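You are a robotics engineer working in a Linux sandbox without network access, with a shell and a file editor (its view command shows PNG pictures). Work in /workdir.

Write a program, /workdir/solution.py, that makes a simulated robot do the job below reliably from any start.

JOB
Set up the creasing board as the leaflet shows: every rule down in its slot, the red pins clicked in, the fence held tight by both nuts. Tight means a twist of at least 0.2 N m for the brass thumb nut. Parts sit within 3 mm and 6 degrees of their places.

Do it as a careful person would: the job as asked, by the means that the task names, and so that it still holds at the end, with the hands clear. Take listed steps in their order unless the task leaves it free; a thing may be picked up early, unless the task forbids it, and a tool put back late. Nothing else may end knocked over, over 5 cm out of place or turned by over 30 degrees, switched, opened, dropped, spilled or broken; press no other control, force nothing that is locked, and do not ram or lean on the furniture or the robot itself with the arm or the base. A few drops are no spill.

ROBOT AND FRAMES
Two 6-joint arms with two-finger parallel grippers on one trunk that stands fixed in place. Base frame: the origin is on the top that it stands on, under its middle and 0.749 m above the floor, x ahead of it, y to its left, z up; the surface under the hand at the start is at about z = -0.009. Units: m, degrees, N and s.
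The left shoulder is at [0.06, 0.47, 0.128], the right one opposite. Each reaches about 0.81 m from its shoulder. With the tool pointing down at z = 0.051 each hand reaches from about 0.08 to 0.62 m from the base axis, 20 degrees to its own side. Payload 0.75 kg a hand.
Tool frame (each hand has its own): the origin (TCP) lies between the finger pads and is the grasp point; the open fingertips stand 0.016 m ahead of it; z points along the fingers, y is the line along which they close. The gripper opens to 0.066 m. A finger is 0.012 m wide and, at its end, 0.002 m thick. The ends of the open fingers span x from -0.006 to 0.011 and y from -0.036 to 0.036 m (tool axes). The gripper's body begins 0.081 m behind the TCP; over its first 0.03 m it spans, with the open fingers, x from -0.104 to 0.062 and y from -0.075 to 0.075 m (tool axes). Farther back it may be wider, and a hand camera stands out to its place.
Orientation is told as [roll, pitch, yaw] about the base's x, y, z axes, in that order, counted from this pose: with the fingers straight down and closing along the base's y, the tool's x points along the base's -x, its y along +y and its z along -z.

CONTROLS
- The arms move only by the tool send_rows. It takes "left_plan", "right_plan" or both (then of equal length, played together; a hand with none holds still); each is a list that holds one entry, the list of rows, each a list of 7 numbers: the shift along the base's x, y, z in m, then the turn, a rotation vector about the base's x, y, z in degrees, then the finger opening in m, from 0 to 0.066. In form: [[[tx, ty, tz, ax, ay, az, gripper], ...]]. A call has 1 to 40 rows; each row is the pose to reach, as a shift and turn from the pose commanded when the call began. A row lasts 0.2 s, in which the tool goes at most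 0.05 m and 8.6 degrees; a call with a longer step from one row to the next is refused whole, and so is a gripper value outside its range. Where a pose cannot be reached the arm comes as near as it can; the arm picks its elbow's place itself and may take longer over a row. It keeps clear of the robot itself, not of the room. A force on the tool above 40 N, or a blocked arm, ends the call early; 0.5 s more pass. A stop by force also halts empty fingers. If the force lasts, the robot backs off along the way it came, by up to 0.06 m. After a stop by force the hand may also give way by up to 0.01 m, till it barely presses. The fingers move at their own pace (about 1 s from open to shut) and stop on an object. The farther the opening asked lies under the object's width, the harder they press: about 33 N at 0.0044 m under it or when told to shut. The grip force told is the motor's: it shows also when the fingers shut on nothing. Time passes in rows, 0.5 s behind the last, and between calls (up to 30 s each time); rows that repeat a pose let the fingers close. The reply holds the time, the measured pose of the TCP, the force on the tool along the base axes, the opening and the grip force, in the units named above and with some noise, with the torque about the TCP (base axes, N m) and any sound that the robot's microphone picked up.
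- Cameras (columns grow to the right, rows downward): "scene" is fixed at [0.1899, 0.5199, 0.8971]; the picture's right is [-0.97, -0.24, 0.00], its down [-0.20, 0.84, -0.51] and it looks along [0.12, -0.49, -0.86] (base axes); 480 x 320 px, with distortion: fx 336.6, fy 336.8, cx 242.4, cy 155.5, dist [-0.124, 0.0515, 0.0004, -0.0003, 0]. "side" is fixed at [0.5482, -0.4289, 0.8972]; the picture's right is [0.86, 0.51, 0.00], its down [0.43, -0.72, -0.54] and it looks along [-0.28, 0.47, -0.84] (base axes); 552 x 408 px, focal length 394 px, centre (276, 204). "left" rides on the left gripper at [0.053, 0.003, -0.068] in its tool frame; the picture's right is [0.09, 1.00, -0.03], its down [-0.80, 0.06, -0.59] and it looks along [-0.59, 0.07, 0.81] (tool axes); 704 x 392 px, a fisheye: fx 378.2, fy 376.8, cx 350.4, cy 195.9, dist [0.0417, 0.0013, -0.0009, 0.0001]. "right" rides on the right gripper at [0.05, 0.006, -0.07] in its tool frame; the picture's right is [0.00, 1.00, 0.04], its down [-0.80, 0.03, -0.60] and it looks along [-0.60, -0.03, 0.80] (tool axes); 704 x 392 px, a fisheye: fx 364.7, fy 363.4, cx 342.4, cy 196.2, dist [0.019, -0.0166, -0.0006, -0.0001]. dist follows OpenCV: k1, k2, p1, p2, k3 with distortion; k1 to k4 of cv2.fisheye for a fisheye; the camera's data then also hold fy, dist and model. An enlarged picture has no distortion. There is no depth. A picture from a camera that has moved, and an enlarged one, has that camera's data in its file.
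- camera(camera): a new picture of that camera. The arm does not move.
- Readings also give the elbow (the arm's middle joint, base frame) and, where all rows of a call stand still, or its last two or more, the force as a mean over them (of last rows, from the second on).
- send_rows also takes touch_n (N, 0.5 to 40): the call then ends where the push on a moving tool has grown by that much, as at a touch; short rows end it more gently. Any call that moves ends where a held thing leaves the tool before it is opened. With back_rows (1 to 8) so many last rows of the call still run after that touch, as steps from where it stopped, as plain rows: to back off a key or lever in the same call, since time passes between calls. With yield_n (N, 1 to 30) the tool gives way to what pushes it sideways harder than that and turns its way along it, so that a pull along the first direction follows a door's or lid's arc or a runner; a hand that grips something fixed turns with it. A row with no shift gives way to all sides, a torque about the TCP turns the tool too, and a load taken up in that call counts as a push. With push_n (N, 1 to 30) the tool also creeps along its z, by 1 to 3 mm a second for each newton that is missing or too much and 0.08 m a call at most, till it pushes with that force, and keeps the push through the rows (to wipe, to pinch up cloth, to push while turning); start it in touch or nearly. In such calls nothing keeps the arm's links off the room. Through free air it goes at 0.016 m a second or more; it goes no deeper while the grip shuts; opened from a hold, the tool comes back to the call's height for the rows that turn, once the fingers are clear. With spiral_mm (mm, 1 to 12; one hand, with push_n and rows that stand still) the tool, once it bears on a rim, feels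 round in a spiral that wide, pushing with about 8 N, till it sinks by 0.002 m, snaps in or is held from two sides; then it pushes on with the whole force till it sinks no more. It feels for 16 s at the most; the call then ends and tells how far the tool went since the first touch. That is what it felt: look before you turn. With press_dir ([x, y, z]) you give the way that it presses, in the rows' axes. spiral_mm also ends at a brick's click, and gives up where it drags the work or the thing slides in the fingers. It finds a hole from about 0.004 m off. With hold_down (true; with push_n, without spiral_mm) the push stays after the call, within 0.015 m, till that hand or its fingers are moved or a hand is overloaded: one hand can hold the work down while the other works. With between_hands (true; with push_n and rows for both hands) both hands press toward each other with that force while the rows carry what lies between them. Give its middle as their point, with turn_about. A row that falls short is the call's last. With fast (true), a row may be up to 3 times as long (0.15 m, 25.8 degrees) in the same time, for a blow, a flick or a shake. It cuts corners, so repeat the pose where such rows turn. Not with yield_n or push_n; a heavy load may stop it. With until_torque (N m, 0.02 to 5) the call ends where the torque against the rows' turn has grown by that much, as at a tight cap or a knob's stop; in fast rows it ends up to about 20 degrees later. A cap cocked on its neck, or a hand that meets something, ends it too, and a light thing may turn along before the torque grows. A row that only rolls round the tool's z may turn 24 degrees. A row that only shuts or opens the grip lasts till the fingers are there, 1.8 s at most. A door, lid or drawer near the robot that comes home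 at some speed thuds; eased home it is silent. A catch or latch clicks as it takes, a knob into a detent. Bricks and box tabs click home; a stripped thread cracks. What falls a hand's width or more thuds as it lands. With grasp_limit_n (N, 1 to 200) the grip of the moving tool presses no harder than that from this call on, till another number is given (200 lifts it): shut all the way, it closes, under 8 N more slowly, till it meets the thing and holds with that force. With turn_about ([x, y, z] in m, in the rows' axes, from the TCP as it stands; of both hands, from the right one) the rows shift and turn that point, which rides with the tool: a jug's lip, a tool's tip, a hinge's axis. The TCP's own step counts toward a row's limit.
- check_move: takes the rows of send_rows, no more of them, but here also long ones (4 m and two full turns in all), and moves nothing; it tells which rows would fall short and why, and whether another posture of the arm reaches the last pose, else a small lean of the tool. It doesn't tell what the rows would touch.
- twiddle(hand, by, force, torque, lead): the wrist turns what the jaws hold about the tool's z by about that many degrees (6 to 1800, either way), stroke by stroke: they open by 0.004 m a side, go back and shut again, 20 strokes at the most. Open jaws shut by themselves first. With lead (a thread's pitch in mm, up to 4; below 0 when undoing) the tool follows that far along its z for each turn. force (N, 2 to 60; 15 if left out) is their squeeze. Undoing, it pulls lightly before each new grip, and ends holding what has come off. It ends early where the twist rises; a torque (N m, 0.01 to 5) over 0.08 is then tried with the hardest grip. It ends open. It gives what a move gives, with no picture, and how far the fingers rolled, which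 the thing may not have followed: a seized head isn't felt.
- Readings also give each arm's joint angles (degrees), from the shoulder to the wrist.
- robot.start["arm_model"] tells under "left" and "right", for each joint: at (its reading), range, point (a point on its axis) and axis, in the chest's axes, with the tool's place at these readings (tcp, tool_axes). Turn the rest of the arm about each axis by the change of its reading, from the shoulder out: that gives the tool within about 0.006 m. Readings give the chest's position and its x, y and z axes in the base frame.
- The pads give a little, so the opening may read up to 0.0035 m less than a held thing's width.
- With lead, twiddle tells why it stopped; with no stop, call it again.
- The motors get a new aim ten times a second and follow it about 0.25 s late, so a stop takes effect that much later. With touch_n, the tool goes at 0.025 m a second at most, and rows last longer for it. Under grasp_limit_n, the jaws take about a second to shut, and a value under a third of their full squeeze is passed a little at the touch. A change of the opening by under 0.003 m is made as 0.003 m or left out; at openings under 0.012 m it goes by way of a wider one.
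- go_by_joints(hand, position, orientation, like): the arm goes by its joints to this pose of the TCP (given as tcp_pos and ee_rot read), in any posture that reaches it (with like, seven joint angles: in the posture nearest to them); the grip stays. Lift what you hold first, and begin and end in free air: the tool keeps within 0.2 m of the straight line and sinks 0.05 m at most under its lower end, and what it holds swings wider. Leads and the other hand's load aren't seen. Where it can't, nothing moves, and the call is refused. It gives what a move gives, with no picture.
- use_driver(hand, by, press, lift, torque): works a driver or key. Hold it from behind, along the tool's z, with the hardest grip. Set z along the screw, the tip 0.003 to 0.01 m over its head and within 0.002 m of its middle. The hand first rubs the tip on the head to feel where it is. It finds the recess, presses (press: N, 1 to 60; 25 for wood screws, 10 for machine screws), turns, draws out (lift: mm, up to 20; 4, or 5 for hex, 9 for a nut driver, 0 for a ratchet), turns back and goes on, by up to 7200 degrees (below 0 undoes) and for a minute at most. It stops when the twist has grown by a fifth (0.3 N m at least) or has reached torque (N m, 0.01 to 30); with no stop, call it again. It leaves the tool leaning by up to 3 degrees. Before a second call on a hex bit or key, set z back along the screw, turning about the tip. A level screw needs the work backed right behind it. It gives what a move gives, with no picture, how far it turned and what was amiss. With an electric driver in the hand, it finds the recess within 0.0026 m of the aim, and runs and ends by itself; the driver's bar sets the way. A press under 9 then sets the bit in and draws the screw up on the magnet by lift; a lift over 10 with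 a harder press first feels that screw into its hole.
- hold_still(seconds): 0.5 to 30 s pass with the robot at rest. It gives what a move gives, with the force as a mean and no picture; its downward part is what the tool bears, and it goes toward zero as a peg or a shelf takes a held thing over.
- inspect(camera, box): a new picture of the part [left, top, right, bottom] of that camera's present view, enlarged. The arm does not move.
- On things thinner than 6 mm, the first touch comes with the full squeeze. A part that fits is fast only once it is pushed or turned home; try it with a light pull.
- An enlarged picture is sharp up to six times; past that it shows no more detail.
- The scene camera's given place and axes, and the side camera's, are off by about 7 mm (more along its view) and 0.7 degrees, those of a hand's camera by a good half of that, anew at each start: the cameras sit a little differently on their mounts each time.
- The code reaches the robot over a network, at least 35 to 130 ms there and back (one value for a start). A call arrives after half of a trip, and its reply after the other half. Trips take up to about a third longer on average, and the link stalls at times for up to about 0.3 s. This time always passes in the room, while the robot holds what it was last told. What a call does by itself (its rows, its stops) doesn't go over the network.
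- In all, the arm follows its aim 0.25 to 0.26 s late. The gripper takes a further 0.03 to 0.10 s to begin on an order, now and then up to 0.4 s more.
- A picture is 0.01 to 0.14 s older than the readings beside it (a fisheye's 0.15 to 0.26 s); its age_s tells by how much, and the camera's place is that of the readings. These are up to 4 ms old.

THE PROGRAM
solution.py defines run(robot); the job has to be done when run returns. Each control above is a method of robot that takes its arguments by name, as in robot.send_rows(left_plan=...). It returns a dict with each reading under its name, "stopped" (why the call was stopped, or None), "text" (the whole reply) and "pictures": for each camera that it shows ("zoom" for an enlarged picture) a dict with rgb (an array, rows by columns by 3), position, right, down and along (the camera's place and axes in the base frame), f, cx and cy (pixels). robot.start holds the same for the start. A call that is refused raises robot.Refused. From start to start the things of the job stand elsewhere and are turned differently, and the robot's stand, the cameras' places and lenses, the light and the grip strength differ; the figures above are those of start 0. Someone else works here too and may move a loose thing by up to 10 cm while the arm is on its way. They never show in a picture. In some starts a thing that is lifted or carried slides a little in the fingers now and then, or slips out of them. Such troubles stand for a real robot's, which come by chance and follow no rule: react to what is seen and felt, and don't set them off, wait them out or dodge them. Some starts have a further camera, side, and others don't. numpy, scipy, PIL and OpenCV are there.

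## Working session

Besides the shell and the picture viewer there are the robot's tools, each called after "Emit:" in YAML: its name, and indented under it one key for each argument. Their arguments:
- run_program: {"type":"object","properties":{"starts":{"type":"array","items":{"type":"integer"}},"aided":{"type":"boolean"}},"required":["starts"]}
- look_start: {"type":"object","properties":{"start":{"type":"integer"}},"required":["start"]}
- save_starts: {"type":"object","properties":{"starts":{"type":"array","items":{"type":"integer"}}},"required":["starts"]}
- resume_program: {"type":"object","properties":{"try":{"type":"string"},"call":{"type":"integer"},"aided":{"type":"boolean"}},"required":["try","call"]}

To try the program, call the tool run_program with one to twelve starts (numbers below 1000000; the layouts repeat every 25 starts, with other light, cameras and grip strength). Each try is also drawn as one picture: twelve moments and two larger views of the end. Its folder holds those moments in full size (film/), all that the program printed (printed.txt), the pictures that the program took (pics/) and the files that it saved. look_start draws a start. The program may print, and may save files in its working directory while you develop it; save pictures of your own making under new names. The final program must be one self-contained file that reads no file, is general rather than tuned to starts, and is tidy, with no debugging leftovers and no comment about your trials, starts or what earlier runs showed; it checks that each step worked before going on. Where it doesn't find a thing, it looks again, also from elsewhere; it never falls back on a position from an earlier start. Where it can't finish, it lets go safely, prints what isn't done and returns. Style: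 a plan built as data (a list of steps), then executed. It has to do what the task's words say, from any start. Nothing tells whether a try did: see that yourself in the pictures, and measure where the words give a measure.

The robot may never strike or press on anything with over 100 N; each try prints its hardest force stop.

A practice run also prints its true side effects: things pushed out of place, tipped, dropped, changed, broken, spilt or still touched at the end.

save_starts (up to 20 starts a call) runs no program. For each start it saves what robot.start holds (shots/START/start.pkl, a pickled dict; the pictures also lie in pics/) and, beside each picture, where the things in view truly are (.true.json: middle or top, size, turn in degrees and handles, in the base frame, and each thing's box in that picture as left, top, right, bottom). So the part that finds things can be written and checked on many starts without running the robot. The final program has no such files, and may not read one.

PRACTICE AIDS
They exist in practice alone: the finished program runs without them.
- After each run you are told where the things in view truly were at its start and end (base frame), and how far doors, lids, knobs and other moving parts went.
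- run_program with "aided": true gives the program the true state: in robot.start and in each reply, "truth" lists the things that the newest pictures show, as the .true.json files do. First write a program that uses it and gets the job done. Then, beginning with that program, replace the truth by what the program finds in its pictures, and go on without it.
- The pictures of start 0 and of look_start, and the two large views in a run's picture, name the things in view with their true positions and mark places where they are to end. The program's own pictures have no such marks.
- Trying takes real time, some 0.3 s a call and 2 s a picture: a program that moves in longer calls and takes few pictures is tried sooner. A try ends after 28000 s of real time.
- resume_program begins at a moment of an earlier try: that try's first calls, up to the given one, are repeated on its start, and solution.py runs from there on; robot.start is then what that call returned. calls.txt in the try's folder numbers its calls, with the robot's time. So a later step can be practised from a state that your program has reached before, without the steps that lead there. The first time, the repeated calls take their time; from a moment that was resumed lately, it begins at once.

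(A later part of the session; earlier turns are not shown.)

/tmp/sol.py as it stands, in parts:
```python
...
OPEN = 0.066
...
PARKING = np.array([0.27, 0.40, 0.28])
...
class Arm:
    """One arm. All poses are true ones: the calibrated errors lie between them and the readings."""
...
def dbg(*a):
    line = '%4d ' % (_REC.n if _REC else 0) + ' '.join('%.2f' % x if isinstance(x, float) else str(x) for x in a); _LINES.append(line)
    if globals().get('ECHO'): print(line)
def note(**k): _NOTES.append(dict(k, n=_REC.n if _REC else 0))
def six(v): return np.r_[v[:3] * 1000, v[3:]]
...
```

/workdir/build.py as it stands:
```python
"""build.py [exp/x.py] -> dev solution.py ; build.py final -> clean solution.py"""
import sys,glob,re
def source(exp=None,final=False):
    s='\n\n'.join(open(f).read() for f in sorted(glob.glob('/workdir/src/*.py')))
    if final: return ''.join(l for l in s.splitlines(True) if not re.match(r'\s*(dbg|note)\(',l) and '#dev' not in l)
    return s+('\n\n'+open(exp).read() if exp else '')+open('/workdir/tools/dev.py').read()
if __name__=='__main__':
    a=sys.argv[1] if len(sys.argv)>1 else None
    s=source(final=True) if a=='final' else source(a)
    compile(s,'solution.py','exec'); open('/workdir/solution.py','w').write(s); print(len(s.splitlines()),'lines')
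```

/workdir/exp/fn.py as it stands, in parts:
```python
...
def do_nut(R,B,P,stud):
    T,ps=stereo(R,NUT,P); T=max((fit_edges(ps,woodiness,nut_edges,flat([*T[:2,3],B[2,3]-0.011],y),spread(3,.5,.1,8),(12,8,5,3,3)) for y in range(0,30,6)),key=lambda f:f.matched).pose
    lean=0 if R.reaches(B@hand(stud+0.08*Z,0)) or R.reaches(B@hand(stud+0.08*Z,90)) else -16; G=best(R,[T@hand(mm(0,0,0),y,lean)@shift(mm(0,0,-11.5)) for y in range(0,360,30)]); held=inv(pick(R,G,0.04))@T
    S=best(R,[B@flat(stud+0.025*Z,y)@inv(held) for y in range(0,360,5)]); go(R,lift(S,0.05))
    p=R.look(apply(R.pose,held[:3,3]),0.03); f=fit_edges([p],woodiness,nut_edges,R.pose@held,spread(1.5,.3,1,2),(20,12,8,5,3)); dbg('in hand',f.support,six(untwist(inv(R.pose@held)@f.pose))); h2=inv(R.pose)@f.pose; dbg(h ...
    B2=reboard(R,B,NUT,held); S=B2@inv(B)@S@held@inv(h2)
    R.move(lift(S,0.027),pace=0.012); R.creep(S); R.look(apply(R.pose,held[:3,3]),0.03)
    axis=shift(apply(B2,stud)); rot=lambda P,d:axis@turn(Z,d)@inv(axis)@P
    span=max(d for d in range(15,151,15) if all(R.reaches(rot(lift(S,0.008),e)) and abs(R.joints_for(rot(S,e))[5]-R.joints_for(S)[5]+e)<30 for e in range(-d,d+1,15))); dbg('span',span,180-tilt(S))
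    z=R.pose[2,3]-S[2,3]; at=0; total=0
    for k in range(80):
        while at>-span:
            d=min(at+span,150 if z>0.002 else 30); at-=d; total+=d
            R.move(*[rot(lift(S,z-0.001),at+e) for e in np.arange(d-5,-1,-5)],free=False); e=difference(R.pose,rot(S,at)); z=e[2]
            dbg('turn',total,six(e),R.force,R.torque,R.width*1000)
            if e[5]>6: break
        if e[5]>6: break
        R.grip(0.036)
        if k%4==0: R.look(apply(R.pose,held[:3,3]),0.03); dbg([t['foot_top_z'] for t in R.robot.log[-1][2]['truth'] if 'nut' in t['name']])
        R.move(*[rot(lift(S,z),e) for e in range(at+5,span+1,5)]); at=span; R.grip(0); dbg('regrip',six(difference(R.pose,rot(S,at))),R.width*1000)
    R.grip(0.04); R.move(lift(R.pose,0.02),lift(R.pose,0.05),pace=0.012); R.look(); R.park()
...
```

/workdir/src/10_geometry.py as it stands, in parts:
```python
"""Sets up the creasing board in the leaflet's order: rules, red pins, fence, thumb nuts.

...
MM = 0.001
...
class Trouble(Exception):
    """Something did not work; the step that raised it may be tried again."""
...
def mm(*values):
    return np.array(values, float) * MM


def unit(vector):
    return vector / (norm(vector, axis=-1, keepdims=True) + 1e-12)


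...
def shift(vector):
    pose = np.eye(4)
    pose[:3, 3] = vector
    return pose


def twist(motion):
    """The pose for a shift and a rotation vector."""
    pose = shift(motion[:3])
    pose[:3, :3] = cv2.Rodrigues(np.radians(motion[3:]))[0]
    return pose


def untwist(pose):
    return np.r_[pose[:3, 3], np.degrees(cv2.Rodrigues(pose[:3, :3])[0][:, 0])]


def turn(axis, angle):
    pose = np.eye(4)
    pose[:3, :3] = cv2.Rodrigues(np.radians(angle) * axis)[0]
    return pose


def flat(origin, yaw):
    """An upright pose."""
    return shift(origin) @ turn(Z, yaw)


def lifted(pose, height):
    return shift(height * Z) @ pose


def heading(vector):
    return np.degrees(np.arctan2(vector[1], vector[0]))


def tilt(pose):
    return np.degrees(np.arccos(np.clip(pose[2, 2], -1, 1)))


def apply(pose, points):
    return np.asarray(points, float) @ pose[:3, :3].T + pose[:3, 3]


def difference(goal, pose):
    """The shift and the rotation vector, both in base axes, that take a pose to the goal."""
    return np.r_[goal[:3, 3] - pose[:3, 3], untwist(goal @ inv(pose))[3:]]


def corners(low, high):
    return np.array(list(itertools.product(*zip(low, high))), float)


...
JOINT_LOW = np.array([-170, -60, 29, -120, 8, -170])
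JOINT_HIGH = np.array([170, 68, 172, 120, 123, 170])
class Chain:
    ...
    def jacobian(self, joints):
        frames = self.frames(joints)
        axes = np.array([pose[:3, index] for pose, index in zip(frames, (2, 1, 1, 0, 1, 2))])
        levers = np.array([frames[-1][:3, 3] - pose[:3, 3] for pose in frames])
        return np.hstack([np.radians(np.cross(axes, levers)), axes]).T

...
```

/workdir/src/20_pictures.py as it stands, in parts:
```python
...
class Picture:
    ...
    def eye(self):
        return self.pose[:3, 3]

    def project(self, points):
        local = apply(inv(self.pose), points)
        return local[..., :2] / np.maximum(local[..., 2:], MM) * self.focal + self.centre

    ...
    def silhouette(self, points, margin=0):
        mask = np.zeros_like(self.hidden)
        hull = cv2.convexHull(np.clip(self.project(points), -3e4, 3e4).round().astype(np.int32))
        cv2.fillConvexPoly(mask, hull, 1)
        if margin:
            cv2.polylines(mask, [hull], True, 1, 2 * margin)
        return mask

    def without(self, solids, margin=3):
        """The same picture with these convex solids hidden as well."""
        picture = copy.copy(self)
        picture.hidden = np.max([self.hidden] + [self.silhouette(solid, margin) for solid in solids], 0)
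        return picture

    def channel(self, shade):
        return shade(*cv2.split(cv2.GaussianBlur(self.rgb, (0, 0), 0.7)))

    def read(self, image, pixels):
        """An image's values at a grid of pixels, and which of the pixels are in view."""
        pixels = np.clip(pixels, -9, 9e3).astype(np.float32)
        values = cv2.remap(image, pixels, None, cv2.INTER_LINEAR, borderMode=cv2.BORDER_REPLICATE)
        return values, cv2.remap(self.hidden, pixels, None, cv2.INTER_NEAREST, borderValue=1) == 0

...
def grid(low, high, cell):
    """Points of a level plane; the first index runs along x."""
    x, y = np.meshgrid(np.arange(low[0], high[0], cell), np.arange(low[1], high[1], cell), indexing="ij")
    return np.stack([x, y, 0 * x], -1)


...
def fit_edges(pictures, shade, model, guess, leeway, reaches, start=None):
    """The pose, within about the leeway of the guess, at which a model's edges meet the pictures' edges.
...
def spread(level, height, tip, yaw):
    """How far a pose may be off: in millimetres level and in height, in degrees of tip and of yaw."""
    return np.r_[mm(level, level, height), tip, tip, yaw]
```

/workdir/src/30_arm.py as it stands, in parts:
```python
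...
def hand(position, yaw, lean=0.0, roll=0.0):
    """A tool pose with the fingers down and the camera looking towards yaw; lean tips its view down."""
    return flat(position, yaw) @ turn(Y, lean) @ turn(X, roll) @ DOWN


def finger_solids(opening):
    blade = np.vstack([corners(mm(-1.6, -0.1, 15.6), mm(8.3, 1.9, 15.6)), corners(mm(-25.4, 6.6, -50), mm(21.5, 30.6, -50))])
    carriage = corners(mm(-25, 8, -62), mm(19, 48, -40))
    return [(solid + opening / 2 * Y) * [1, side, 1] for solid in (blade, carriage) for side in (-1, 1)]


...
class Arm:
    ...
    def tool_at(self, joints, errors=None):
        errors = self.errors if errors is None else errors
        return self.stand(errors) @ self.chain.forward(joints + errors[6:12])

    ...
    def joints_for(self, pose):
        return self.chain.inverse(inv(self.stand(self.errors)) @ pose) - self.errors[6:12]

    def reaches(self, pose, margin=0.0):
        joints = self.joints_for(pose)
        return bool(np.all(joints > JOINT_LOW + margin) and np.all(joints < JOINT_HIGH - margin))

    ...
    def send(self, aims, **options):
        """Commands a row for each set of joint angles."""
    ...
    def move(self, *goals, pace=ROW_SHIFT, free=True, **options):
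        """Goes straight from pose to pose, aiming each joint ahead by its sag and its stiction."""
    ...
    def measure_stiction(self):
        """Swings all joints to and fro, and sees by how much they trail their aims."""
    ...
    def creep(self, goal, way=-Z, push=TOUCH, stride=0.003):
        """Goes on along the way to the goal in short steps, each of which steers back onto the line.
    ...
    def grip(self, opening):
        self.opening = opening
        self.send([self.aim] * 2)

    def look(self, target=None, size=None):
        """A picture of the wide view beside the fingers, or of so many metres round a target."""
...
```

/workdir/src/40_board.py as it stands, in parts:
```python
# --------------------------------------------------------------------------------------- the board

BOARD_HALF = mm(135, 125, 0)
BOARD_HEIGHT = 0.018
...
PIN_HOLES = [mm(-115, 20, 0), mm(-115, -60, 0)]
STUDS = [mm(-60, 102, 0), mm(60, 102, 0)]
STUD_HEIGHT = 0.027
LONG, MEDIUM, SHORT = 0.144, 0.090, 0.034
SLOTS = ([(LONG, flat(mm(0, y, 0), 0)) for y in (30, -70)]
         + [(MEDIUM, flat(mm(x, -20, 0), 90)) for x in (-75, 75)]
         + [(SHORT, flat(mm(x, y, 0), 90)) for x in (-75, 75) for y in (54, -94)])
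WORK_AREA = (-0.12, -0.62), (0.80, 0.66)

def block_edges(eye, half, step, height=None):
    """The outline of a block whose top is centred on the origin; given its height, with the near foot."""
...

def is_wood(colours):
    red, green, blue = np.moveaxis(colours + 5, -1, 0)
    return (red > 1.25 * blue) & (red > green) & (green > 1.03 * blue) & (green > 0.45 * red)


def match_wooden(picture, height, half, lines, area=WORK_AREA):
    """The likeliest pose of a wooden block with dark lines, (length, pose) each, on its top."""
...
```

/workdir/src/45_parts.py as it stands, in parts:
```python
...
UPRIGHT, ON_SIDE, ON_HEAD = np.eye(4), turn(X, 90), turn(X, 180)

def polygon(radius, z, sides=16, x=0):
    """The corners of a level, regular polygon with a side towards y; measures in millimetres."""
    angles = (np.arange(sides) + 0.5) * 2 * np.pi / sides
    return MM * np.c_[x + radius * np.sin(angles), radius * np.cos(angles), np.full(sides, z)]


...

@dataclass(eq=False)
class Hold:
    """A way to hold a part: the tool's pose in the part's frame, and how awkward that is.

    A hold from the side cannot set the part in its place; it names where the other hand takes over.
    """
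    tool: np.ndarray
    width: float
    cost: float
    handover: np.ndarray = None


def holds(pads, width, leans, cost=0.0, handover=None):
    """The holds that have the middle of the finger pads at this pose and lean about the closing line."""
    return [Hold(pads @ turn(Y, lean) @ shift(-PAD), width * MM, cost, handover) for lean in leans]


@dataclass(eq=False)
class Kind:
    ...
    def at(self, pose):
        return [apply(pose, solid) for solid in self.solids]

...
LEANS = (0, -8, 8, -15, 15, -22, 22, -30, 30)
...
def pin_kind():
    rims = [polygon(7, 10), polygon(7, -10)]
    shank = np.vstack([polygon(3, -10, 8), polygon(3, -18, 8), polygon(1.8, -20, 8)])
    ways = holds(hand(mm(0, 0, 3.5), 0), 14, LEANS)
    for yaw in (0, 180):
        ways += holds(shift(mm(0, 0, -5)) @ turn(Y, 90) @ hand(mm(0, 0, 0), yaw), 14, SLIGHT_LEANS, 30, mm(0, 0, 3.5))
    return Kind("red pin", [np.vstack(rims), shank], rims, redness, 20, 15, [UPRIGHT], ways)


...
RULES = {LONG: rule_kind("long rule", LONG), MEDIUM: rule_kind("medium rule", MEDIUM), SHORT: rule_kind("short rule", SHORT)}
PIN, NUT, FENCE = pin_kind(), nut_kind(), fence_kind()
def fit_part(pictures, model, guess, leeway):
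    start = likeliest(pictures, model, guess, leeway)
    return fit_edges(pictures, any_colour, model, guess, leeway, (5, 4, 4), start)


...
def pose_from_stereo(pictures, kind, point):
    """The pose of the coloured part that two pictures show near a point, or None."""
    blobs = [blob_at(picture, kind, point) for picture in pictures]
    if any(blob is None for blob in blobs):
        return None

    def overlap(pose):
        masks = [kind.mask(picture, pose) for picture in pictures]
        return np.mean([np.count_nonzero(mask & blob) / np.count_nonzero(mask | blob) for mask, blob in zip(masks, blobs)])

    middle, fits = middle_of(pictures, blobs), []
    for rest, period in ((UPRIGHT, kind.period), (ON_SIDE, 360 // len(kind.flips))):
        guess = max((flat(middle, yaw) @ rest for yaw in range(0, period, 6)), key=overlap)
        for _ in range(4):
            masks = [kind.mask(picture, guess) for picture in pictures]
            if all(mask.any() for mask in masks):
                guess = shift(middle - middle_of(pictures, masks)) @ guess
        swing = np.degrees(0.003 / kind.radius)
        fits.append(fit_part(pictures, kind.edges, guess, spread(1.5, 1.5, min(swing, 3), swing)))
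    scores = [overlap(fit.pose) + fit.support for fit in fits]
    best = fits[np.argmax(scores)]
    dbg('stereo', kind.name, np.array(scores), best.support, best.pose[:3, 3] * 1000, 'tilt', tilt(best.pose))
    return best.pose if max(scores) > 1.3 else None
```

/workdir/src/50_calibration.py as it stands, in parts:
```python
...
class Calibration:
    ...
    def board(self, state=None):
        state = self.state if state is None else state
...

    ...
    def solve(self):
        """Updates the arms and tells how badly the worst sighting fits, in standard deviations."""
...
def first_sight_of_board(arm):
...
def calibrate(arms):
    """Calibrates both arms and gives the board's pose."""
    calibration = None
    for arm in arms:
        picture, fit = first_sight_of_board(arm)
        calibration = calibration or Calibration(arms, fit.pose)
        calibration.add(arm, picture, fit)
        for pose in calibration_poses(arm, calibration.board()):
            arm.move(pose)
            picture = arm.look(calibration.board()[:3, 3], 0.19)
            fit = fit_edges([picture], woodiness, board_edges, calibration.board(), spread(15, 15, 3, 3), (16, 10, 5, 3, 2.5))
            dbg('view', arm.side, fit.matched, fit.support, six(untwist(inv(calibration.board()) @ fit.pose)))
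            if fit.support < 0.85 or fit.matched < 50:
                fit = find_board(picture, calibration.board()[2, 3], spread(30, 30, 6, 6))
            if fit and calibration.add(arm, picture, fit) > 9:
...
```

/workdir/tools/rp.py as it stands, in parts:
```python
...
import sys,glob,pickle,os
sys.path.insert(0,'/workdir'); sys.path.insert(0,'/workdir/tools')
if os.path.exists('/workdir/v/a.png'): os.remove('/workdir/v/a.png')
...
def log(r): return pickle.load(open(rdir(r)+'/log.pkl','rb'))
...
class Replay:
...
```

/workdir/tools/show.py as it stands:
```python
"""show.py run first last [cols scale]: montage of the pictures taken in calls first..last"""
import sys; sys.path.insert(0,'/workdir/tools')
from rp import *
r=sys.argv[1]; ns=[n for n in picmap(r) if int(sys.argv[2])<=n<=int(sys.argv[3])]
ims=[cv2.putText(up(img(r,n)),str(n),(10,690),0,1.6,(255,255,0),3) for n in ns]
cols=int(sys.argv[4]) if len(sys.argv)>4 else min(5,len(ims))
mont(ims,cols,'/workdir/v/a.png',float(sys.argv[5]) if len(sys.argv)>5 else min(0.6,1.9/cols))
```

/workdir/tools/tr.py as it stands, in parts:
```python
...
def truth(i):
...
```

```bash
cd /workdir && python3 - <<'E'
s=open('src/45_parts.py').read()
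s=s.replace('''    rims = [polygon(7, 10), polygon(7, -10)]
    shank = np.vstack([polygon(3, -10, 8), polygon(3, -18, 8), polygon(1.8, -20, 8)])
''','''    rims = [polygon(6.5, 10), polygon(7, -10)]
    head = np.vstack(rims + [polygon(7, 9)])
    shank = np.vstack([polygon(3, -10, 12), polygon(3, -17.5, 12), polygon(1.8, -20, 12)])
''').replace("[np.vstack(rims), shank]","[head, shank]").replace("sides=16","sides=20").replace("if max(scores) > 1.3 else","if overlap(best.pose) > 0.68 and max(scores) > 1.15 else")
open('src/45_parts.py','w').write(s)

s=open('src/40_board.py').read()
s=s.replace("--------------------------------------------------------------------------------------- the board","------------------------------------------------------------------- the board and the rule holder")
s=s.replace("WORK_AREA =",'''HOLDER_HALF = mm(90, 85, 0)
HOLDER_HEIGHT = 0.016
HOLDER_SLOTS = [(length, flat(mm(x, y, 0), 0)) for length, x, y in (
    (LONG, 0, 68), (LONG, 0, 34), (MEDIUM, -30, 0), (MEDIUM, 30, -34),
    (SHORT, 60, 0), (SHORT, -60, -34), (SHORT, -40, -68), (SHORT, 40, -68))]
WORK_AREA =''')
s=s.replace("def is_wood",'''def holder_edges(eye):
    return block_edges(eye, HOLDER_HALF, 0.006, HOLDER_HEIGHT)


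def is_wood''')
s+='''

@dataclass(eq=False)
class Block:
    """A slotted wooden block. Its frame lies in the middle of its top."""
    name: str
    half: np.ndarray
    slots: list
    edges: object
    pose: np.ndarray

    def covers(self, point, margin=0.0):
        return bool((abs(apply(inv(self.pose), point)) - self.half)[:2].max() < margin)

    def top(self):
        return apply(self.pose, corners(-self.half, self.half))
'''
open('src/40_board.py','w').write(s)

s=open('src/50_calibration.py').read()
s=s.replace("        picture, fit = first_sight_of_board(arm)\n","        picture, fit = first_sight_of_board(arm)\n        arm.measure_stiction()\n")
open('src/50_calibration.py','w').write(s)
E
cat > src/60_bench.py <<'E'
# --------------------------------------------------------------------------------------- the bench

CRUISE = 0.10
CLUTTER = 0.05
LEAFLET_SLOPE = 1.9
LEAFLET_ZONE = grid((0.39, -0.6), (0.80, 0.7), 0.005)
SURVEY = [(0.27, 0.17, 0), (0.38, 0.20, 0), (0.24, 0.20, -165), (0.30, 0.36, 0),
          (0.30, 0.04, -80), (0.50, 0.33, 0), (0.12, 0.16, -90), (0.30, 0.40, 130)]
FINGER_POINTS = corners(mm(-10, -30, -20), mm(10, 30, 10))
BODY_POINTS = np.vstack([corners(mm(x, -y, -150), mm(x, y, z)) for x, y, z in (
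    (75, 22, -58), (55, 45, -70), (25, 75, -81), (-25, 75, -81), (-65, 45, -81), (-104, 25, -81), (-130, 25, -110))])


@dataclass(eq=False)
class Place:
    """Where a part sits in the board's frame, and how far above that it first meets the board."""
    kind: Kind
    pose: np.ndarray
    entry: float = 0.0


class Bench:
    """What is known of the bench, with the means to move about over it and to look at it."""

    def __init__(self, robot):
        self.arms = [Arm(robot, side) for side in ("left", "right")]
        self.board = self.holder = None
        self.table = 0.0
        self.leaflet_foot = np.ones(LEAFLET_ZONE.shape[1])
        self.filled = []
        self.last_seen = {}

    def survey(self):
        for arm in self.arms[::-1]:
            arm.park()
        self.board = Block("board", BOARD_HALF, SLOTS, board_edges, calibrate(self.arms))
        self.table = self.board.pose[2, 3] - BOARD_HEIGHT
        self.holder = Block("rule holder", HOLDER_HALF, HOLDER_SLOTS, holder_edges, None)
        pictures = []
        for arm, y in zip(self.arms[::-1], (-0.12, 0.26)):
            self.travel(arm, hand([0.30, y, 0.26], 0, -18))
            pictures.append(arm.look())
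        self.map_leaflet(pictures)

    def map_leaflet(self, pictures):
        """Finds, for each y, the x at which the foot of a standing leaflet begins."""
        paper, bare = np.zeros((2, *LEAFLET_ZONE.shape[:2]), bool)
        for picture in pictures:
            hues = picture.channel(chroma)
            ground, seen = picture.read(hues, picture.project(grid((0.2, -0.5), (0.5, 0.6), 0.005) + self.table * Z))
            ground = ground[seen]
            ground = np.median(ground[ground[:, 0] > np.percentile(ground[:, 0], 60)], 0)
            found, seen = picture.read(hues, picture.project(LEAFLET_ZONE + self.table * Z))
            loss = ground[0] - found[..., 0]
            bare |= seen & (loss < 2.5)
            paper |= seen & (loss > 2.5) & (found[..., 1] < ground[1] + 20)
        paper = ndimage.binary_opening(paper & ~bare, np.ones((2, 5)))
        ahead = ndimage.uniform_filter(paper * 1.0, (21, 3), origin=(-10, 0))
        self.leaflet_foot = ndimage.minimum_filter(np.where(paper & (ahead > 0.5), LEAFLET_ZONE[..., 0], 1.0).min(0), 9)
        note(paper=paper, foot=self.leaflet_foot)

    def other(self, arm):
        return self.arms[arm is self.arms[0]]

    def room(self, pose):
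        """How far a hand at this pose keeps from the leaflet, the robot's trunk and what lies about."""
        points = apply(pose, np.vstack([BODY_POINTS, FINGER_POINTS]))
        heights = points[:, 2] - self.table
        trunk = norm(points[:, :2], axis=1) - np.where(heights < 0.115, 0.062, 0.04)
        beyond = points[:, 0] - np.interp(points[:, 1], LEAFLET_ZONE[0, :, 1], self.leaflet_foot)
        leaflet = (heights - LEAFLET_SLOPE * beyond) / np.hypot(1, LEAFLET_SLOPE)
        return min(trunk.min(), leaflet.min(), heights[:len(BODY_POINTS)].min() - CLUTTER + 0.02)

    def travel(self, arm, goal, alone=True):
        """Takes the hand to the goal over everything on the bench and round the leaflet and the trunk."""
        if alone:
            self.park(self.other(arm))
        start, end = arm.joints, arm.joints_for(goal)
        here, there = arm.pose[:3, 3], goal[:3, 3]
        legs = int(max(norm((there - here)[:2]) / 0.1, abs(end - start).max() / 25) + 0.85)
        refuge = np.array([0.24, 0.18 * arm.mirror, max(here[2], there[2], 0.2)])
        way = []
        for share in np.linspace(0, 1, legs + 1) if legs else ():
            pose = arm.tool_at(start + share * (end - start))
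            pose[:3, 3] = np.maximum(here + share * (there - here), [-1, -1, self.table + CRUISE])
            for _ in range(30):
                if arm.reaches(pose, -4) and self.room(pose) > 0.02:
                    way.append(pose)
                    break
                pose[:3, 3] += 0.006 * unit(refuge - pose[:3, 3])
        arm.move(*way, goal)

    def park(self, arm):
        if not arm.parked:
            arm.opening = arm.opening if arm.load else OPEN
            self.travel(arm, hand(PARKING * [1, arm.mirror, 1], -20 * arm.mirror, 5), alone=False)
            arm.park()

    def vantage(self, arm, target, distance, sidestep):
        """A pose from which, and from a sidestep to either side of which, the camera sees the target."""
        bearing = heading(target - arm.chain.shoulder)
        options = [(abs(lean) + abs(yaw) / 6, hand(target, bearing + yaw, lean) @ shift([-0.025, 0, -distance]))
                   for yaw in range(-150, 151, 30) for lean in (0, -8, 8, -16, 16, -24, 24, -32, 32, -40)]
        for _, pose in sorted(options, key=lambda option: option[0]):
            ends = [shift(side * sidestep) @ pose for side in (-1, 1)]
            if all(arm.reaches(end, 2) and self.room(end) > 0.025 for end in ends):
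                return pose
        raise Trouble(f"the {arm.side} camera cannot get a view")

    def nearest_arm(self, point):
        """The arm to look at a point with; one that is already out is preferred."""
        return min(self.arms, key=lambda arm: max(norm(point - arm.chain.shoulder), 0.62) + 0.01 * arm.parked)

    def view(self, arm, target, distance, size, sidestep=0 * X):
        """One picture of the target, or with a sidestep two."""
        pose, pictures = self.vantage(arm, target, distance, sidestep), []
        arm.opening = arm.opening if arm.load else OPEN
        for side in (-1, 1) if sidestep.any() else (0,):
            self.travel(arm, shift(side * sidestep) @ pose)
            pictures.append(arm.look(target, size))
        return pictures

    def stereo(self, kind, point, across=None):
        arm = self.nearest_arm(point)
        across = unit(np.cross(Z, point - arm.chain.shoulder)) if across is None else across
        return self.view(arm, point, 0.09 + 1.1 * kind.radius, 0.05 + kind.radius, 0.045 * across)

    def wide_views(self, first):
        """Pictures of the whole bench, one at a time."""
        for arm in (first, self.other(first)):
            for x, y, yaw in SURVEY:
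                pose = hand([x, y * arm.mirror, 0.26], yaw * arm.mirror, 5)
                if arm.reaches(pose) and self.room(pose) > 0.025:
                    arm.opening = arm.opening if arm.load else OPEN
                    self.travel(arm, pose)
                    yield arm.look()

    def fit_block(self, block, picture, guess, leeway, reaches):
        if block is self.board:
            solids = [solid for place in self.filled for solid in place.kind.at(guess @ place.pose)]
        else:
            solids = [self.board.top()]
        return fit_edges([picture.without(solids)], woodiness, block.edges, guess, leeway, reaches)

    def track(self, block, picture):
        """Brings a block's pose up to date from a picture; false if it is no longer about there."""
        fit = self.fit_block(block, picture, block.pose, spread(3, 0.3, 0.05, 1), (12, 7, 4, 2.5))
        dbg('track', block.name, fit.matched, fit.support, six(difference(fit.pose, block.pose)))
        if fit.support < 0.7 or fit.matched < 15:
            return False
        block.pose = flat(fit.pose[:3, 3], heading(fit.pose[:3, 0]))
        return True

    def rediscover(self, block, picture):
        height = self.table + (BOARD_HEIGHT if block is self.board else HOLDER_HEIGHT)
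        guess = match_wooden(picture.without([] if block is self.board else [self.board.top()]), height, block.half, block.slots)
        if block.pose is not None and guess[:3, 0] @ block.pose[:3, 0] < 0:
            guess = guess @ turn(Z, 180)
        fit = self.fit_block(block, picture, guess, spread(10, 0.3, 0.05, 4), (18, 12, 8, 5, 3, 2.5))
        dbg('rediscover', block.name, fit.matched, fit.support, fit.pose[:3, 3] * 1000, heading(fit.pose[:3, 0]))
        if fit.support > 0.65 and fit.matched > 35:
            block.pose = flat(fit.pose[:3, 3], heading(fit.pose[:3, 0]))
            return True
        return False

    def locate(self, block, arm=None):
        """Looks where the block is now: first where it was, then all over the bench."""
        wide_views = self.wide_views(arm or self.arms[0])
        for _ in range(4):
            if block.pose is not None:
                middle = block.pose[:3, 3]
                picture, = self.view(arm or self.nearest_arm(middle), middle, 1.1 * norm(block.half), norm(block.half) + 0.04)
                if self.track(block, picture):
                    return
                if self.rediscover(block, picture):
                    continue
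            if not any(self.rediscover(block, picture) for picture in wide_views):
                break
        raise Trouble(f"the {block.name} is not to be found")

    def at_rest(self, kind, pose):
        """Takes the small errors out of the pose of a part that lies or stands on a level surface."""
        axes = np.vstack([np.eye(3), -np.eye(3)] + [symmetry[:3, 1] for symmetry in kind.symmetries])
        up = max(axes @ pose[:3, :3].T, key=lambda axis: axis[2])
        if up[2] < np.cos(np.radians(7) * min(1, 0.03 / kind.radius)):
            return pose
        level = twist(np.r_[0, 0, 0, np.degrees(np.cross(up, Z))]) @ pose
        level[:3, 3] = pose[:3, 3]
        bottom = np.vstack(kind.at(level))[:, 2].min() - self.table
        gap = min((bottom - height for height in (0, 0.008, BOARD_HEIGHT)), key=abs)
        return lifted(level, -gap) if abs(gap) < 0.003 else level

    def leads(self, picture, kind):
        """The points at which a wide picture shows something of the part's colour and size."""
        mask = np.uint8((picture.channel(kind.shade) > 1.2 * kind.least_shade) & (picture.hidden == 0))
        count, _, stats, middles = cv2.connectedComponentsWithStats(cv2.morphologyEx(mask, cv2.MORPH_OPEN, np.ones((3, 3))))
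        leads = []
        for area, middle in zip(stats[1:, cv2.CC_STAT_AREA], middles[1:]):
            ray = picture.ray(middle)
            point = picture.eye + ray * (self.table + 0.012 - picture.eye[2]) / min(ray[2], -0.01)
            if ray[2] > -0.5 or point[0] > np.interp(point[1], LEAFLET_ZONE[0, :, 1], self.leaflet_foot) + 0.03:
                continue
            expected = np.count_nonzero(picture.silhouette(np.vstack(kind.at(shift(point)))))
            misfit = abs(np.log(area / (expected + 1)))
            if misfit < 0.9 and not self.is_filled(kind, picture, middle):
                leads.append((misfit, point))
        dbg('leads', kind.name, [(round(m, 2), p * 1000) for m, p in leads])
        return [point for _, point in sorted(leads, key=lambda lead: lead[0])]

    def is_filled(self, kind, picture, pixel):
        """Whether the pixel shows a part of this kind that is in its place already."""
        return any(norm(np.cross((self.board.pose @ place.pose)[:3, 3] - picture.eye, picture.ray(pixel))) < 0.012
                   for place in self.filled if place.kind is kind)

    def find_coloured(self, kind):
        points = (point for picture in self.wide_views(self.arms[1]) for point in self.leads(picture, kind))
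        refuted = []
        for point in itertools.chain([self.last_seen.pop(kind)] if kind in self.last_seen else [], points):
            if all(norm(point - other) > 0.015 for other in refuted):
                pictures = self.stereo(kind, point)
                pose = pose_from_stereo(pictures, kind, point)
                if pose is not None and not self.is_filled(kind, pictures[0], pictures[0].project(pose[:3, 3])):
                    return self.at_rest(kind, pose), pictures
                refuted.append(point)
        raise Trouble(f"no loose {kind.name} is to be seen")

    def examine(self, kind, pose, leeway):
        """The pose of a part that stands half sunk about where it is expected, or None."""
        pictures = self.stereo(kind, pose[:3, 3], pose[:3, 1])
        fit = fit_part(pictures, kind.top_edges, pose, leeway)
        note(examine=kind.name, pose=pose, fit=fit.pose, support=fit.support)
        dbg('examine', kind.name, fit.matched, fit.support, six(untwist(inv(pose) @ fit.pose)))
        return fit.pose if fit.support > 0.3 else None

    def find_rule(self, kind):
        if kind in self.last_seen:
            return self.last_seen.pop(kind), []
        self.locate(self.holder)
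        for length, slot in self.stock:
            if RULES[length] is kind:
                self.stock = [row for row in self.stock if row[1] is not slot]
                pose = self.holder.pose @ lifted(slot, 0.003)
                self.examine(kind, pose, np.r_[mm(0.5, 1, 0.5), 3, 0.2, 0.3])
                return pose, []
        raise Trouble(f"no loose {kind.name} is to be seen")

    stock = HOLDER_SLOTS

    def find(self, kind):
        """The pose of a part of this kind that is not yet in its place, and pictures of it."""
        return self.find_rule(kind) if kind in RULES.values() else self.find_coloured(kind)
E
cat > src/70_handling.py <<'E'
# ---------------------------------------------------------------------------------- choosing holds

RULE_PLACES = [Place(RULES[length], slot, 0.012) for length, slot in SLOTS]
PIN_PLACES = [Place(PIN, shift(hole + 0.010 * Z), 0.010) for hole in PIN_HOLES]
FENCE_PLACE = Place(FENCE, shift(np.mean(STUDS, 0) + 0.009 * Z), STUD_HEIGHT)
NUT_PLACES = [Place(NUT, shift(stud + 0.025 * Z), STUD_HEIGHT - 0.018) for stud in STUDS]
# Where a part can wait for the other hand or for a better hold.
STOPOVERS = (RULE_PLACES + [Place(NUT, shift(mm(x, -20, 7))) for x in (-108, -40, 0, 40, 108)]
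             + [Place(FENCE, shift(mm(0, y, 21))) for y in (-94, -40, 0)]
             + [Place(PIN, flat(mm(x, -20, 15), yaw) @ turn(Y, 40)) for x in (-35, 35) for yaw in (0, 180)])
STOPOVER_COST = 24
HOVER = 0.035
NO_WAY = (np.inf, None)


@dataclass(eq=False)
class Load:
    """A part in a hand: its pose in the tool frame as it was last seen, and the hold that was meant."""
    kind: Kind
    pose: np.ndarray
    hold: Hold


def awkwardness(bench, arm, tool, rise):
    """A cost, about in degrees of lean, of coming straight down to this tool pose."""
    lean = 180 - tilt(tool)
    if lean > 42 or not arm.reaches(lifted(tool, rise), -2):
        return np.inf
    joints, room = arm.joints_for(tool), bench.room(tool)
    if room < 0 or abs(joints[5]) > 162 or not arm.reaches(tool):
        return np.inf
    return lean + 0.02 * abs(joints[5]) + 1.2 * max(0, 42 - joints[2]) + 1500 * max(0, 0.02 - room)


def crowding(pictures, kind, pose):
    """Makes a function that tells how much of the fingers' way down no picture shows to be free."""
    maps = []
    for picture in pictures:
        hues = cv2.GaussianBlur(picture.channel(chroma), (0, 0), 2)
        own = np.any([picture.silhouette(solid, 5) for solid in kind.at(pose)], 0)
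        near = np.any([picture.silhouette(solid, 50) for solid in kind.at(pose)], 0) & ~own
        maps.append(np.float32(own | (norm(hues - np.median(hues[near], 0), axis=2) < 10)))

    def cost(tool, opening):
        heights = np.array([3, 12, 25, 45])
        points = np.array([corners(mm(-4 - 0.36 * h, 0, 15.5 - h), mm(11 + 0.2 * h, 4 + 0.44 * h, 15.5 - h)) for h in heights])
        points = apply(tool, np.hstack([(points + opening / 2 * Y) * [1, side, 1] for side in (-1, 1)]))
        free = [np.multiply(*picture.read(image, picture.project(points))) for picture, image in zip(pictures, maps)]
        return (1 - np.max(free, 0)).mean(1) @ [120, 70, 40, 25] if free else 0.0

    return cost


def opening_for(hold):
    return max(hold.width + 0.014, 0.02)


def best_seat(bench, arm, place, tool):
    """The cheapest of the part's equal poses in a place, for a tool pose in the part's frame."""
    poses = [bench.board.pose @ place.pose @ symmetry for symmetry in place.kind.symmetries]
    weight = 3 if place in NUT_PLACES else 1
    return min(((weight * awkwardness(bench, arm, pose @ tool, place.entry + HOVER), pose) for pose in poses), key=first)


def best_grasp(bench, arm, kind, pose, hold, crowded=None):
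    """The cheapest of the part's equal poses to take it at."""
    best = NO_WAY
    for symmetry in kind.symmetries:
        tool = pose @ symmetry @ hold.tool
        cost = hold.cost + 0.3 * awkwardness(bench, arm, tool, HOVER)
        if cost < best[0]:
            best = min(best, (cost + (crowded(tool, opening_for(hold)) if crowded else 0), pose @ symmetry), key=first)
    return best


def best_transfer(bench, kind, pose, place, crowded=None):
    """The cost, and the arm, hold and part's pose, of the cheapest way for one hand to bring a part to a place."""
    best = NO_WAY
    for hold, arm in itertools.product(kind.holds, bench.arms):
        if hold.handover is None:
            cost, grasped = best_grasp(bench, arm, kind, pose, hold, crowded)
            if cost < best[0]:
                best = min(best, (cost + best_seat(bench, arm, place, hold.tool)[0], (arm, hold, grasped)), key=first)
    return best


def next_leg(bench, pose, place, pictures):
    """How to take the part, and where to: straight to its place, to a stopover, or to the other hand."""
    kind = place.kind
    crowded = crowding(pictures, kind, pose)
    options = [(*best_transfer(bench, kind, pose, place, crowded), place)]
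    for stopover in STOPOVERS:
        free = stopover.kind is kind and stopover is not place and stopover not in bench.filled
        if free and min(options, key=first)[0] > STOPOVER_COST:
            cost, way = best_transfer(bench, kind, pose, stopover, crowded)
            if way and kind is not PIN:
                cost += best_transfer(bench, kind, bench.board.pose @ stopover.pose, place)[0]
            options.append((cost + STOPOVER_COST, way, stopover))
    for hold, arm in itertools.product(kind.holds, bench.arms):
        if hold.handover is not None:
            cost, grasped = best_grasp(bench, arm, kind, pose, hold, crowded)
            seats = [best_seat(bench, bench.other(arm), place, other.tool)[0] for other in kind.holds[:len(LEANS)]]
            options.append((cost + min(seats + [100]), (arm, hold, grasped), None))
    cost, way, target = min(options, key=first)
    if cost == np.inf:
        raise Trouble(f"no hand can get at the {kind.name}")
    dbg('leg', cost, way[0].side, kind.holds.index(way[1]), 'handover' if target is None else 'place' if target is place else target.pose[:3, 3] * 1000)
    return (*way, target)


# ---------------------------------------------------------------------------------------- handling

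MISSES = [mm(x, y, 0) for x, y in ((0, 0), (0, 0), (1.5, 0), (-1.5, 0), (0, 1.2), (0, -1.2), (3, 0), (-3, 0))]


def centred(pose, hold):
    """A part's pose in the tool frame once the closing fingers have squared it up between them."""
    motion = untwist(pose @ hold.tool)
    return twist(motion * [1, 0, 1, 0, 1, 0]) @ inv(hold.tool)


def close_on(arm, kind, pose, hold):
    arm.grip(0.0)
    dbg('close', arm.width * 1000, six(untwist(inv(arm.pose) @ pose @ hold.tool)))
    if not max(hold.width - 0.0035, 0.0003) < arm.width < hold.width + 0.0015:
        arm.grip(opening_for(hold))
        raise Trouble(f"the fingers did not get the {kind.name}")
    arm.load = Load(kind, centred(inv(arm.pose) @ pose, hold), hold)


def pick(bench, arm, kind, pose, hold):
    arm.opening = opening_for(hold)
    bench.travel(arm, lifted(pose @ hold.tool, HOVER))
    swing = np.degrees(0.0007 / kind.radius)
    up = abs(pose[2, :3])
    leeway = np.r_[MM * (1.2 - up), swing * (0.1 + up)]
    fit = fit_part([arm.look(pose[:3, 3], kind.radius + 0.04)], kind.top_edges if hold.handover is None else kind.edges, pose, leeway)
    note(hover=kind.name, pose=pose, fit=fit.pose, support=fit.support)
    dbg('hover', fit.matched, fit.support, six(difference(fit.pose, pose)))
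    if kind not in RULES.values():
        if fit.support < 0.4:
            raise Trouble(f"the {kind.name} is no longer where it was")
        pose = fit.pose
    grasp = pose @ hold.tool
    arm.move(lifted(grasp, 0.02), pace=0.008)
    if arm.creep(grasp) > 0.003:
        raise Trouble(f"the fingers do not get down beside the {kind.name}")
    close_on(arm, kind, pose, hold)
    arm.move(lifted(arm.pose, 0.022), pace=0.005)


def release(arm):
    """Lets the arm go slack, opens the fingers and lifts them off."""
    arm.move(arm.pose, free=False)
    arm.grip(opening_for(arm.load.hold))
    arm.load = None
    arm.move(lifted(arm.pose, 0.025), pace=0.008)


def see_load(arm):
    """Looks how the part sits in the fingers now."""
    load = arm.load
    expected = arm.pose @ load.pose
    closing = abs(load.pose[1, :3])
    leeway = np.r_[MM * (2.2 - 2 * closing), 0.7 + 3 * closing]
    fit = fit_part([arm.look(expected[:3, 3], load.kind.radius + 0.025)], load.kind.edges, expected, leeway)
    note(load=load.kind.name, pose=expected, fit=fit.pose, support=fit.support)
    dbg('load', arm.width * 1000, fit.matched, fit.support, six(untwist(inv(expected) @ fit.pose)))
    if fit.support > 0.5 and load.kind not in RULES.values():
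        load.pose = inv(arm.pose) @ fit.pose


def meeting(bench, giver, place):
    """Where the part is to be held out, and the hold by which the other hand takes it."""
    taker, load = bench.other(giver), giver.load
    side = load.hold.tool[:3, 2]
    yaws = [90 * round(heading(side) / 90) + turned for turned in (-90, 90)]
    takes = [hold for yaw in yaws for hold in holds(hand(load.hold.handover, yaw), load.kind.holds[0].width / MM, LEANS)]
    best = NO_WAY
    for take in takes:
        cost = min(best_seat(bench, taker, place, take.tool)[0], 280 - tilt(take.tool))
        for bearing in range(30, 151, 15) if cost < best[0] else ():
            part = flat([0.25, 0, bench.table + 0.14], bearing * taker.mirror) @ turn(Y, 45) @ turn(Z, -heading(side))
            offer, reach = part @ inv(load.pose), part @ take.tool
            poses = (giver, offer), (giver, offer @ shift(-0.07 * Z)), (taker, reach), (taker, reach @ shift(-0.07 * Z))
            margin = min(np.minimum(arm.joints_for(pose) - JOINT_LOW, JOINT_HIGH - arm.joints_for(pose)).min() for arm, pose in poses)
            if margin > 5 and min(bench.room(pose) for _, pose in poses) > 0.02:
                best = min(best, (cost + max(0, 25 - margin), (offer, take)), key=first)
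    if best[1] is None:
        raise Trouble("the hands cannot meet")
    return best[1]


def hand_over(bench, giver, place):
    """Passes a part that is held from the side to the other hand, which takes it from above."""
    taker, load = bench.other(giver), giver.load
    offer, take = meeting(bench, giver, place)
    bench.travel(giver, offer)
    see_load(giver)
    pose = giver.pose @ load.pose
    taker.opening = opening_for(take)
    bench.travel(taker, pose @ take.tool @ shift(-0.07 * Z), alone=False)
    picture = taker.look(pose[:3, 3], load.kind.radius + 0.03)
    picture = picture.without([apply(giver.pose, solid) for solid in finger_solids(giver.width)], 6)
    fit = fit_part([picture], load.kind.edges, pose, spread(1.5, 0.5, 1, 0.5))
    dbg('offered', fit.matched, fit.support, six(untwist(inv(pose) @ fit.pose)))
    pose = fit.pose if fit.support > 0.45 else pose
    grasp = pose @ take.tool
    taker.move(grasp @ shift(-0.028 * Z), pace=0.012)
    if taker.creep(grasp, grasp[:3, 2], push=22) > 0.003:
        raise Trouble("the taking hand was held up")
    close_on(taker, load.kind, pose, take)
    giver.grip(opening_for(load.hold))
    giver.load = None
    giver.move(giver.pose @ shift(-0.02 * Z), giver.pose @ shift(-0.07 * Z), pace=0.012)
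    return taker


def insert(bench, arm, place):
    """Lowers the held part until it has entered its place, and gives the tool's pose for its seat."""
    load = arm.load
    _, pose = best_seat(bench, arm, place, inv(load.pose))
    target = inv(bench.board.pose) @ pose
    for miss in MISSES:
        bench.travel(arm, lifted(bench.board.pose @ target @ inv(load.pose), place.entry + HOVER))
        see_load(arm)
        if not bench.track(bench.board, arm.look().without(load.kind.at(arm.pose @ load.pose), 8)):
            bench.locate(bench.board, arm)
            bench.travel(arm, lifted(bench.board.pose @ target @ inv(load.pose), place.entry + HOVER))
        seat = bench.board.pose @ target @ shift(miss) @ inv(load.pose)
        arm.move(lifted(seat, place.entry + 0.017), pace=0.008)
        left = arm.creep(lifted(seat, -0.004)) - 0.004
        dbg('INSERT', load.kind.name, left * 1000)
        if left < max(place.entry - 0.0015, 0.004):
            return seat
        arm.move(lifted(arm.pose, 0.015), pace=0.008)
    raise Trouble(f"the {load.kind.name} does not go into its place")


def set_down(bench, arm, place, seat):
    release(arm)


def click_in(bench, arm, place, seat):
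    """Presses a pin home: by the fingers that hold it and, if they slip, with their tips on its head."""
    arm.sounds = ""
    for push in range(12, 32, 3):
        if "snap" in arm.sounds or arm.creep(lifted(seat, -0.002), push=push, stride=0.002) < MM:
            break
    release(arm)
    if "snap" not in arm.sounds:
        arm.grip(0.0)
        top = apply(bench.board.pose @ place.pose, PIN.top * Z)
        press = shift(top - apply(seat, mm(3, 0, 15.5))) @ seat
        arm.move(lifted(press, 0.035), lifted(press, 0.02), pace=0.008)
        for push in range(12, 38, 3):
            if "snap" in arm.sounds or arm.creep(lifted(press, -0.002), push=push, stride=0.002) < MM:
                break
        arm.move(lifted(arm.pose, 0.02), pace=0.008)
    dbg('CLICK', arm.sounds)


def screw_tight(bench, arm, place, seat):
    """Runs a nut down its stud, stroke by stroke, and tightens it."""
    hold = arm.load.hold
    nut = flat((arm.pose @ arm.load.pose)[:3, 3], heading((arm.pose @ arm.load.pose)[:3, 0]))

    def tool(angle):
        return nut @ turn(Z, angle) @ hold.tool

    def limit(step):
        angle = 0
        while arm.reaches(lifted(tool(angle + step), 0.004), 2) and abs(angle) < 330:
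            angle += step
        return angle

    for stroke in range(40):
        end = limit(-5)
        try:
            arm.move(*[lifted(tool(angle), end / 360 * MM) for angle in np.linspace(0, end, 2 - end // 6)], free=False, until_torque=0.12)
        except Stopped:
            dbg('stopped', six(difference(arm.pose, seat)), arm.torque)
            for k in range(14):
                arm.send([arm.aim + np.linalg.solve(arm.chain.jacobian(arm.joints), [0, 0, 0, 0, 0, -2])])
                dbg('tighten', arm.aim[5], arm.joints[5], arm.torque, arm.width * 1000)
            break
        nut = flat((arm.pose @ inv(hold.tool))[:3, 3], heading(nut[:3, 0]) + end)
        dbg('stroke', end, (nut[:3, 3] - (bench.board.pose @ place.pose)[:3, 3]) * 1000, arm.torque, arm.force)
        arm.grip(opening_for(hold))
        back = limit(5) // 30 * 30
        arm.move(*[tool(angle) for angle in np.linspace(0, back, 2 + back // 25)])
        fit = fit_part([arm.look(nut[:3, 3], 0.04)], NUT.top_edges, nut @ turn(Z, back), spread(1, 0.7, 0.2, 2))
        dbg('nut', fit.support, six(untwist(inv(nut @ turn(Z, back)) @ fit.pose)))
        nut = flat(fit.pose[:3, 3], heading(fit.pose[:3, 0]))
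        if norm(difference(tool(0), arm.pose)[:3]) > 0.0012:
            arm.move(tool(0))
        close_on(arm, NUT, nut, hold)
    release(arm)


def install(bench, place, finish):
    """Finds a part and brings it to its place, by way of stopovers or the other hand if need be."""
    kind = place.kind
    for _ in range(4):
        pose, pictures = bench.find(kind)
        arm, hold, pose, target = next_leg(bench, pose, place, pictures)
        pick(bench, arm, kind, pose, hold)
        if target is None:
            arm, target = hand_over(bench, arm, place), place
        seat = insert(bench, arm, target)
        if target is place:
            return finish(bench, arm, place, seat)
        release(arm)
        bench.last_seen[kind] = bench.board.pose @ target.pose if kind in RULES.values() else (bench.board.pose @ target.pose)[:3, 3]
E
cat > src/90_plan.py <<'E'
# ---------------------------------------------------------------------------------------- the plan

@dataclass
class Step:
    name: str
    place: Place
    finish: object


def make_plan(bench):
    """The leaflet's steps. Among equal parts, the place farthest from the rule holder's side comes first."""
    def distance(place):
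        return -norm((bench.board.pose @ place.pose)[:3, 3] - bench.arms[0].chain.shoulder)

    stages = [([place for place in RULE_PLACES if place.kind is RULES[length]], set_down) for length in (LONG, MEDIUM, SHORT)]
    stages += [(PIN_PLACES, click_in), ([FENCE_PLACE], set_down), (NUT_PLACES, screw_tight)]
    return [Step(f"{place.kind.name} {number} of {len(places)}", place, finish)
            for places, finish in stages for number, place in enumerate(sorted(places, key=distance), 1)]


def run(robot):
    bench = Bench(robot)
    bench.survey()
    for step in make_plan(bench):
        for attempt in range(2):
            dbg('STEP', step.name, attempt)
            try:
                install(bench, step.place, step.finish)
                bench.filled.append(step.place)
                bench.locate(bench.board)
                bench.examine(step.place.kind, bench.board.pose @ step.place.pose, np.r_[mm(0.7, 1, 2), 2, 1, 8 if step.place.kind is NUT else 0.5])
                break
            except (Trouble, robot.Refused) as trouble:
                dbg('TROUBLE', trouble)
                for arm in bench.arms:
                    if not arm.parked:
                        arm.look()
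                        arm.grip(arm.width + 0.014 if arm.width < 0.04 else OPEN)
                        arm.load = None
                        arm.move(arm.pose @ shift(-0.03 * Z))
                for arm in bench.arms:
                    bench.park(arm)
                if step.place.kind in RULES.values():
                    break
    for arm in bench.arms:
        bench.park(arm)
E
python3 - <<'E'
s=open('/workdir/src/10_geometry.py').read()
s=s.replace("def unit(vector):","def first(option):\n    return option[0]\n\n\ndef unit(vector):")
open('/workdir/src/10_geometry.py','w').write(s)
E
cat > /tmp/r.py <<'E'
import sys; sys.path.insert(0,'/workdir/tools')
from rp import *
import rp; rp.ECHO=False
from tr import truth
for i in range(25):
    T=truth(i)
    if not T: continue
    b=Bench(Replay('017_start10')); g=lambda n:[t for t in T if t['name'].endswith(n)]
    B=g('creasing board')[0]; b.table=tz=B['foot_top_z'][0]; b.board=Block('b',BOARD_HALF,SLOTS,board_edges,flat([*B['centre'][:2],tz+.018],B['yaw']))
    out=[]; used={}; t0=time.time()
    for st in make_plan(b):
        k=st.place.kind; nm={'red pin':'pin','thumb nut':'nut','fence':'bar'}.get(k.name,k.name.replace(' ',' creasing ')); L=g(nm); j=used[k]=used.get(k,-1)+1
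        if j>=len(L): out.append('?'); b.filled.append(st.place); continue
        t=L[j]; P=flat(t['centre'],t['yaw'])@(ON_SIDE if t['tilt']>45 else UPRIGHT); s=''
        for leg in range(3):
            try: a,h,p,tg=next_leg(b,P,st.place,[])
            except Trouble: s+='X'; break
            s+=a.side[0].upper()+(str(round(180-tilt(p@h.tool))) if tilt(p@h.tool)<179 else '')
            if tg is None: a.load=Load(k,inv(h.tool),h); o,tk=meeting(b,a,st.place); s+='h%d'%round(180-tilt(tk.tool))+('' if best_seat(b,b.other(a),st.place,tk.tool)[0]<1e3 else 'X'); break
            if tg is st.place: break
            P=b.board.pose@tg.pose@(turn(Y,50) if k is PIN else UPRIGHT); s+='>'
        out.append(s); b.filled.append(st.place)
    print(i,' '.join(out[:8]),'|',' '.join(out[8:10]),'|',out[10],'|',' '.join(out[11:]),' %.0fs'%(time.time()-t0))
E
python3 /tmp/r.py
```

```text
0 L L L22 L L>R L8 L L | Rh0 Rh0 | R8 | R R>L8  3s
1 L L L L L8 L L L | Rh0 Rh0 | R>L | R8 R>L  3s
3 L L L L L L L L | Rh0 Rh0 | R | R R  2s
4 L L L L L L L L | Rh0 Rh0 | R>L | L L  2s
5 L L L8 L L>R L L L | Rh22 R8 | R | R R  2s
6 L L L L L L L L | Rh0 Rh0 | L15 | L15 R>L  3s
7 L L L L L L L L | Rh0 Rh0 | R8>L | R>L R>L  3s
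8 L L L L L L L L | Rh0 Rh0 | L | R>L R>L  3s
9 L L L L L L L L | Rh0 Rh0 | L15 | R>L R>L  3s
10 L L L L L15 L L L | Rh0 Rh0 | R>L8 | R15 R>L  3s
11 L L L L L L L L | Rh0 Rh0 | L22 | R>L R>L  3s
12 L L L L L L L L | Rh0 Rh0 | L22 | R>L R>L  3s
13 L L L L L L L L | Rh0 Rh0 | L | R R>L  3s
15 L L L L L15 L L L | Rh0 Rh0 | R30 | R15 R>L  3s
16 L L L L L L L L | Rh0 Rh0 | R8>L | R>L R15>L  4s
17 L L L L L L L L | Rh0 Rh0 | L | L R8>L  2s
18 L L L L L L L L | Rh0 Rh0 | R8>L | R>L R>L  3s
19 L L L L L L L L | Rh0 L30 | R | R8 R  3s
20 L L L L L L L L | Rh0 Rh0 | R>L | L8 R>L  4s
21 L L L L L8 L L L | Rh0 Rh0 | R8>L8 | L15 R>L  4s
22 L L L L L L L L | Rh0 R30>R10h0 | R8>L | L R>L  4s
23 L L L L L L L L | Rh0 Rh0 | L | L8 L  3s
24 L L L L L8 L L L | Rh0 Rh0 | R8>L | L8 R>L  3s
```

```bash
cd /workdir
git init -q 2>/dev/null; printf 'runs\nshots\nv\nstart0\npics\n__pycache__\n' > .gitignore; git add -A >/dev/null 2>&1; git -c user.name=a -c user.email=a@b commit -qm "pipeline" 2>&1 | tail -1; python3 build.py
```

```text
bash: line 178: git: command not found
1613 lines
```

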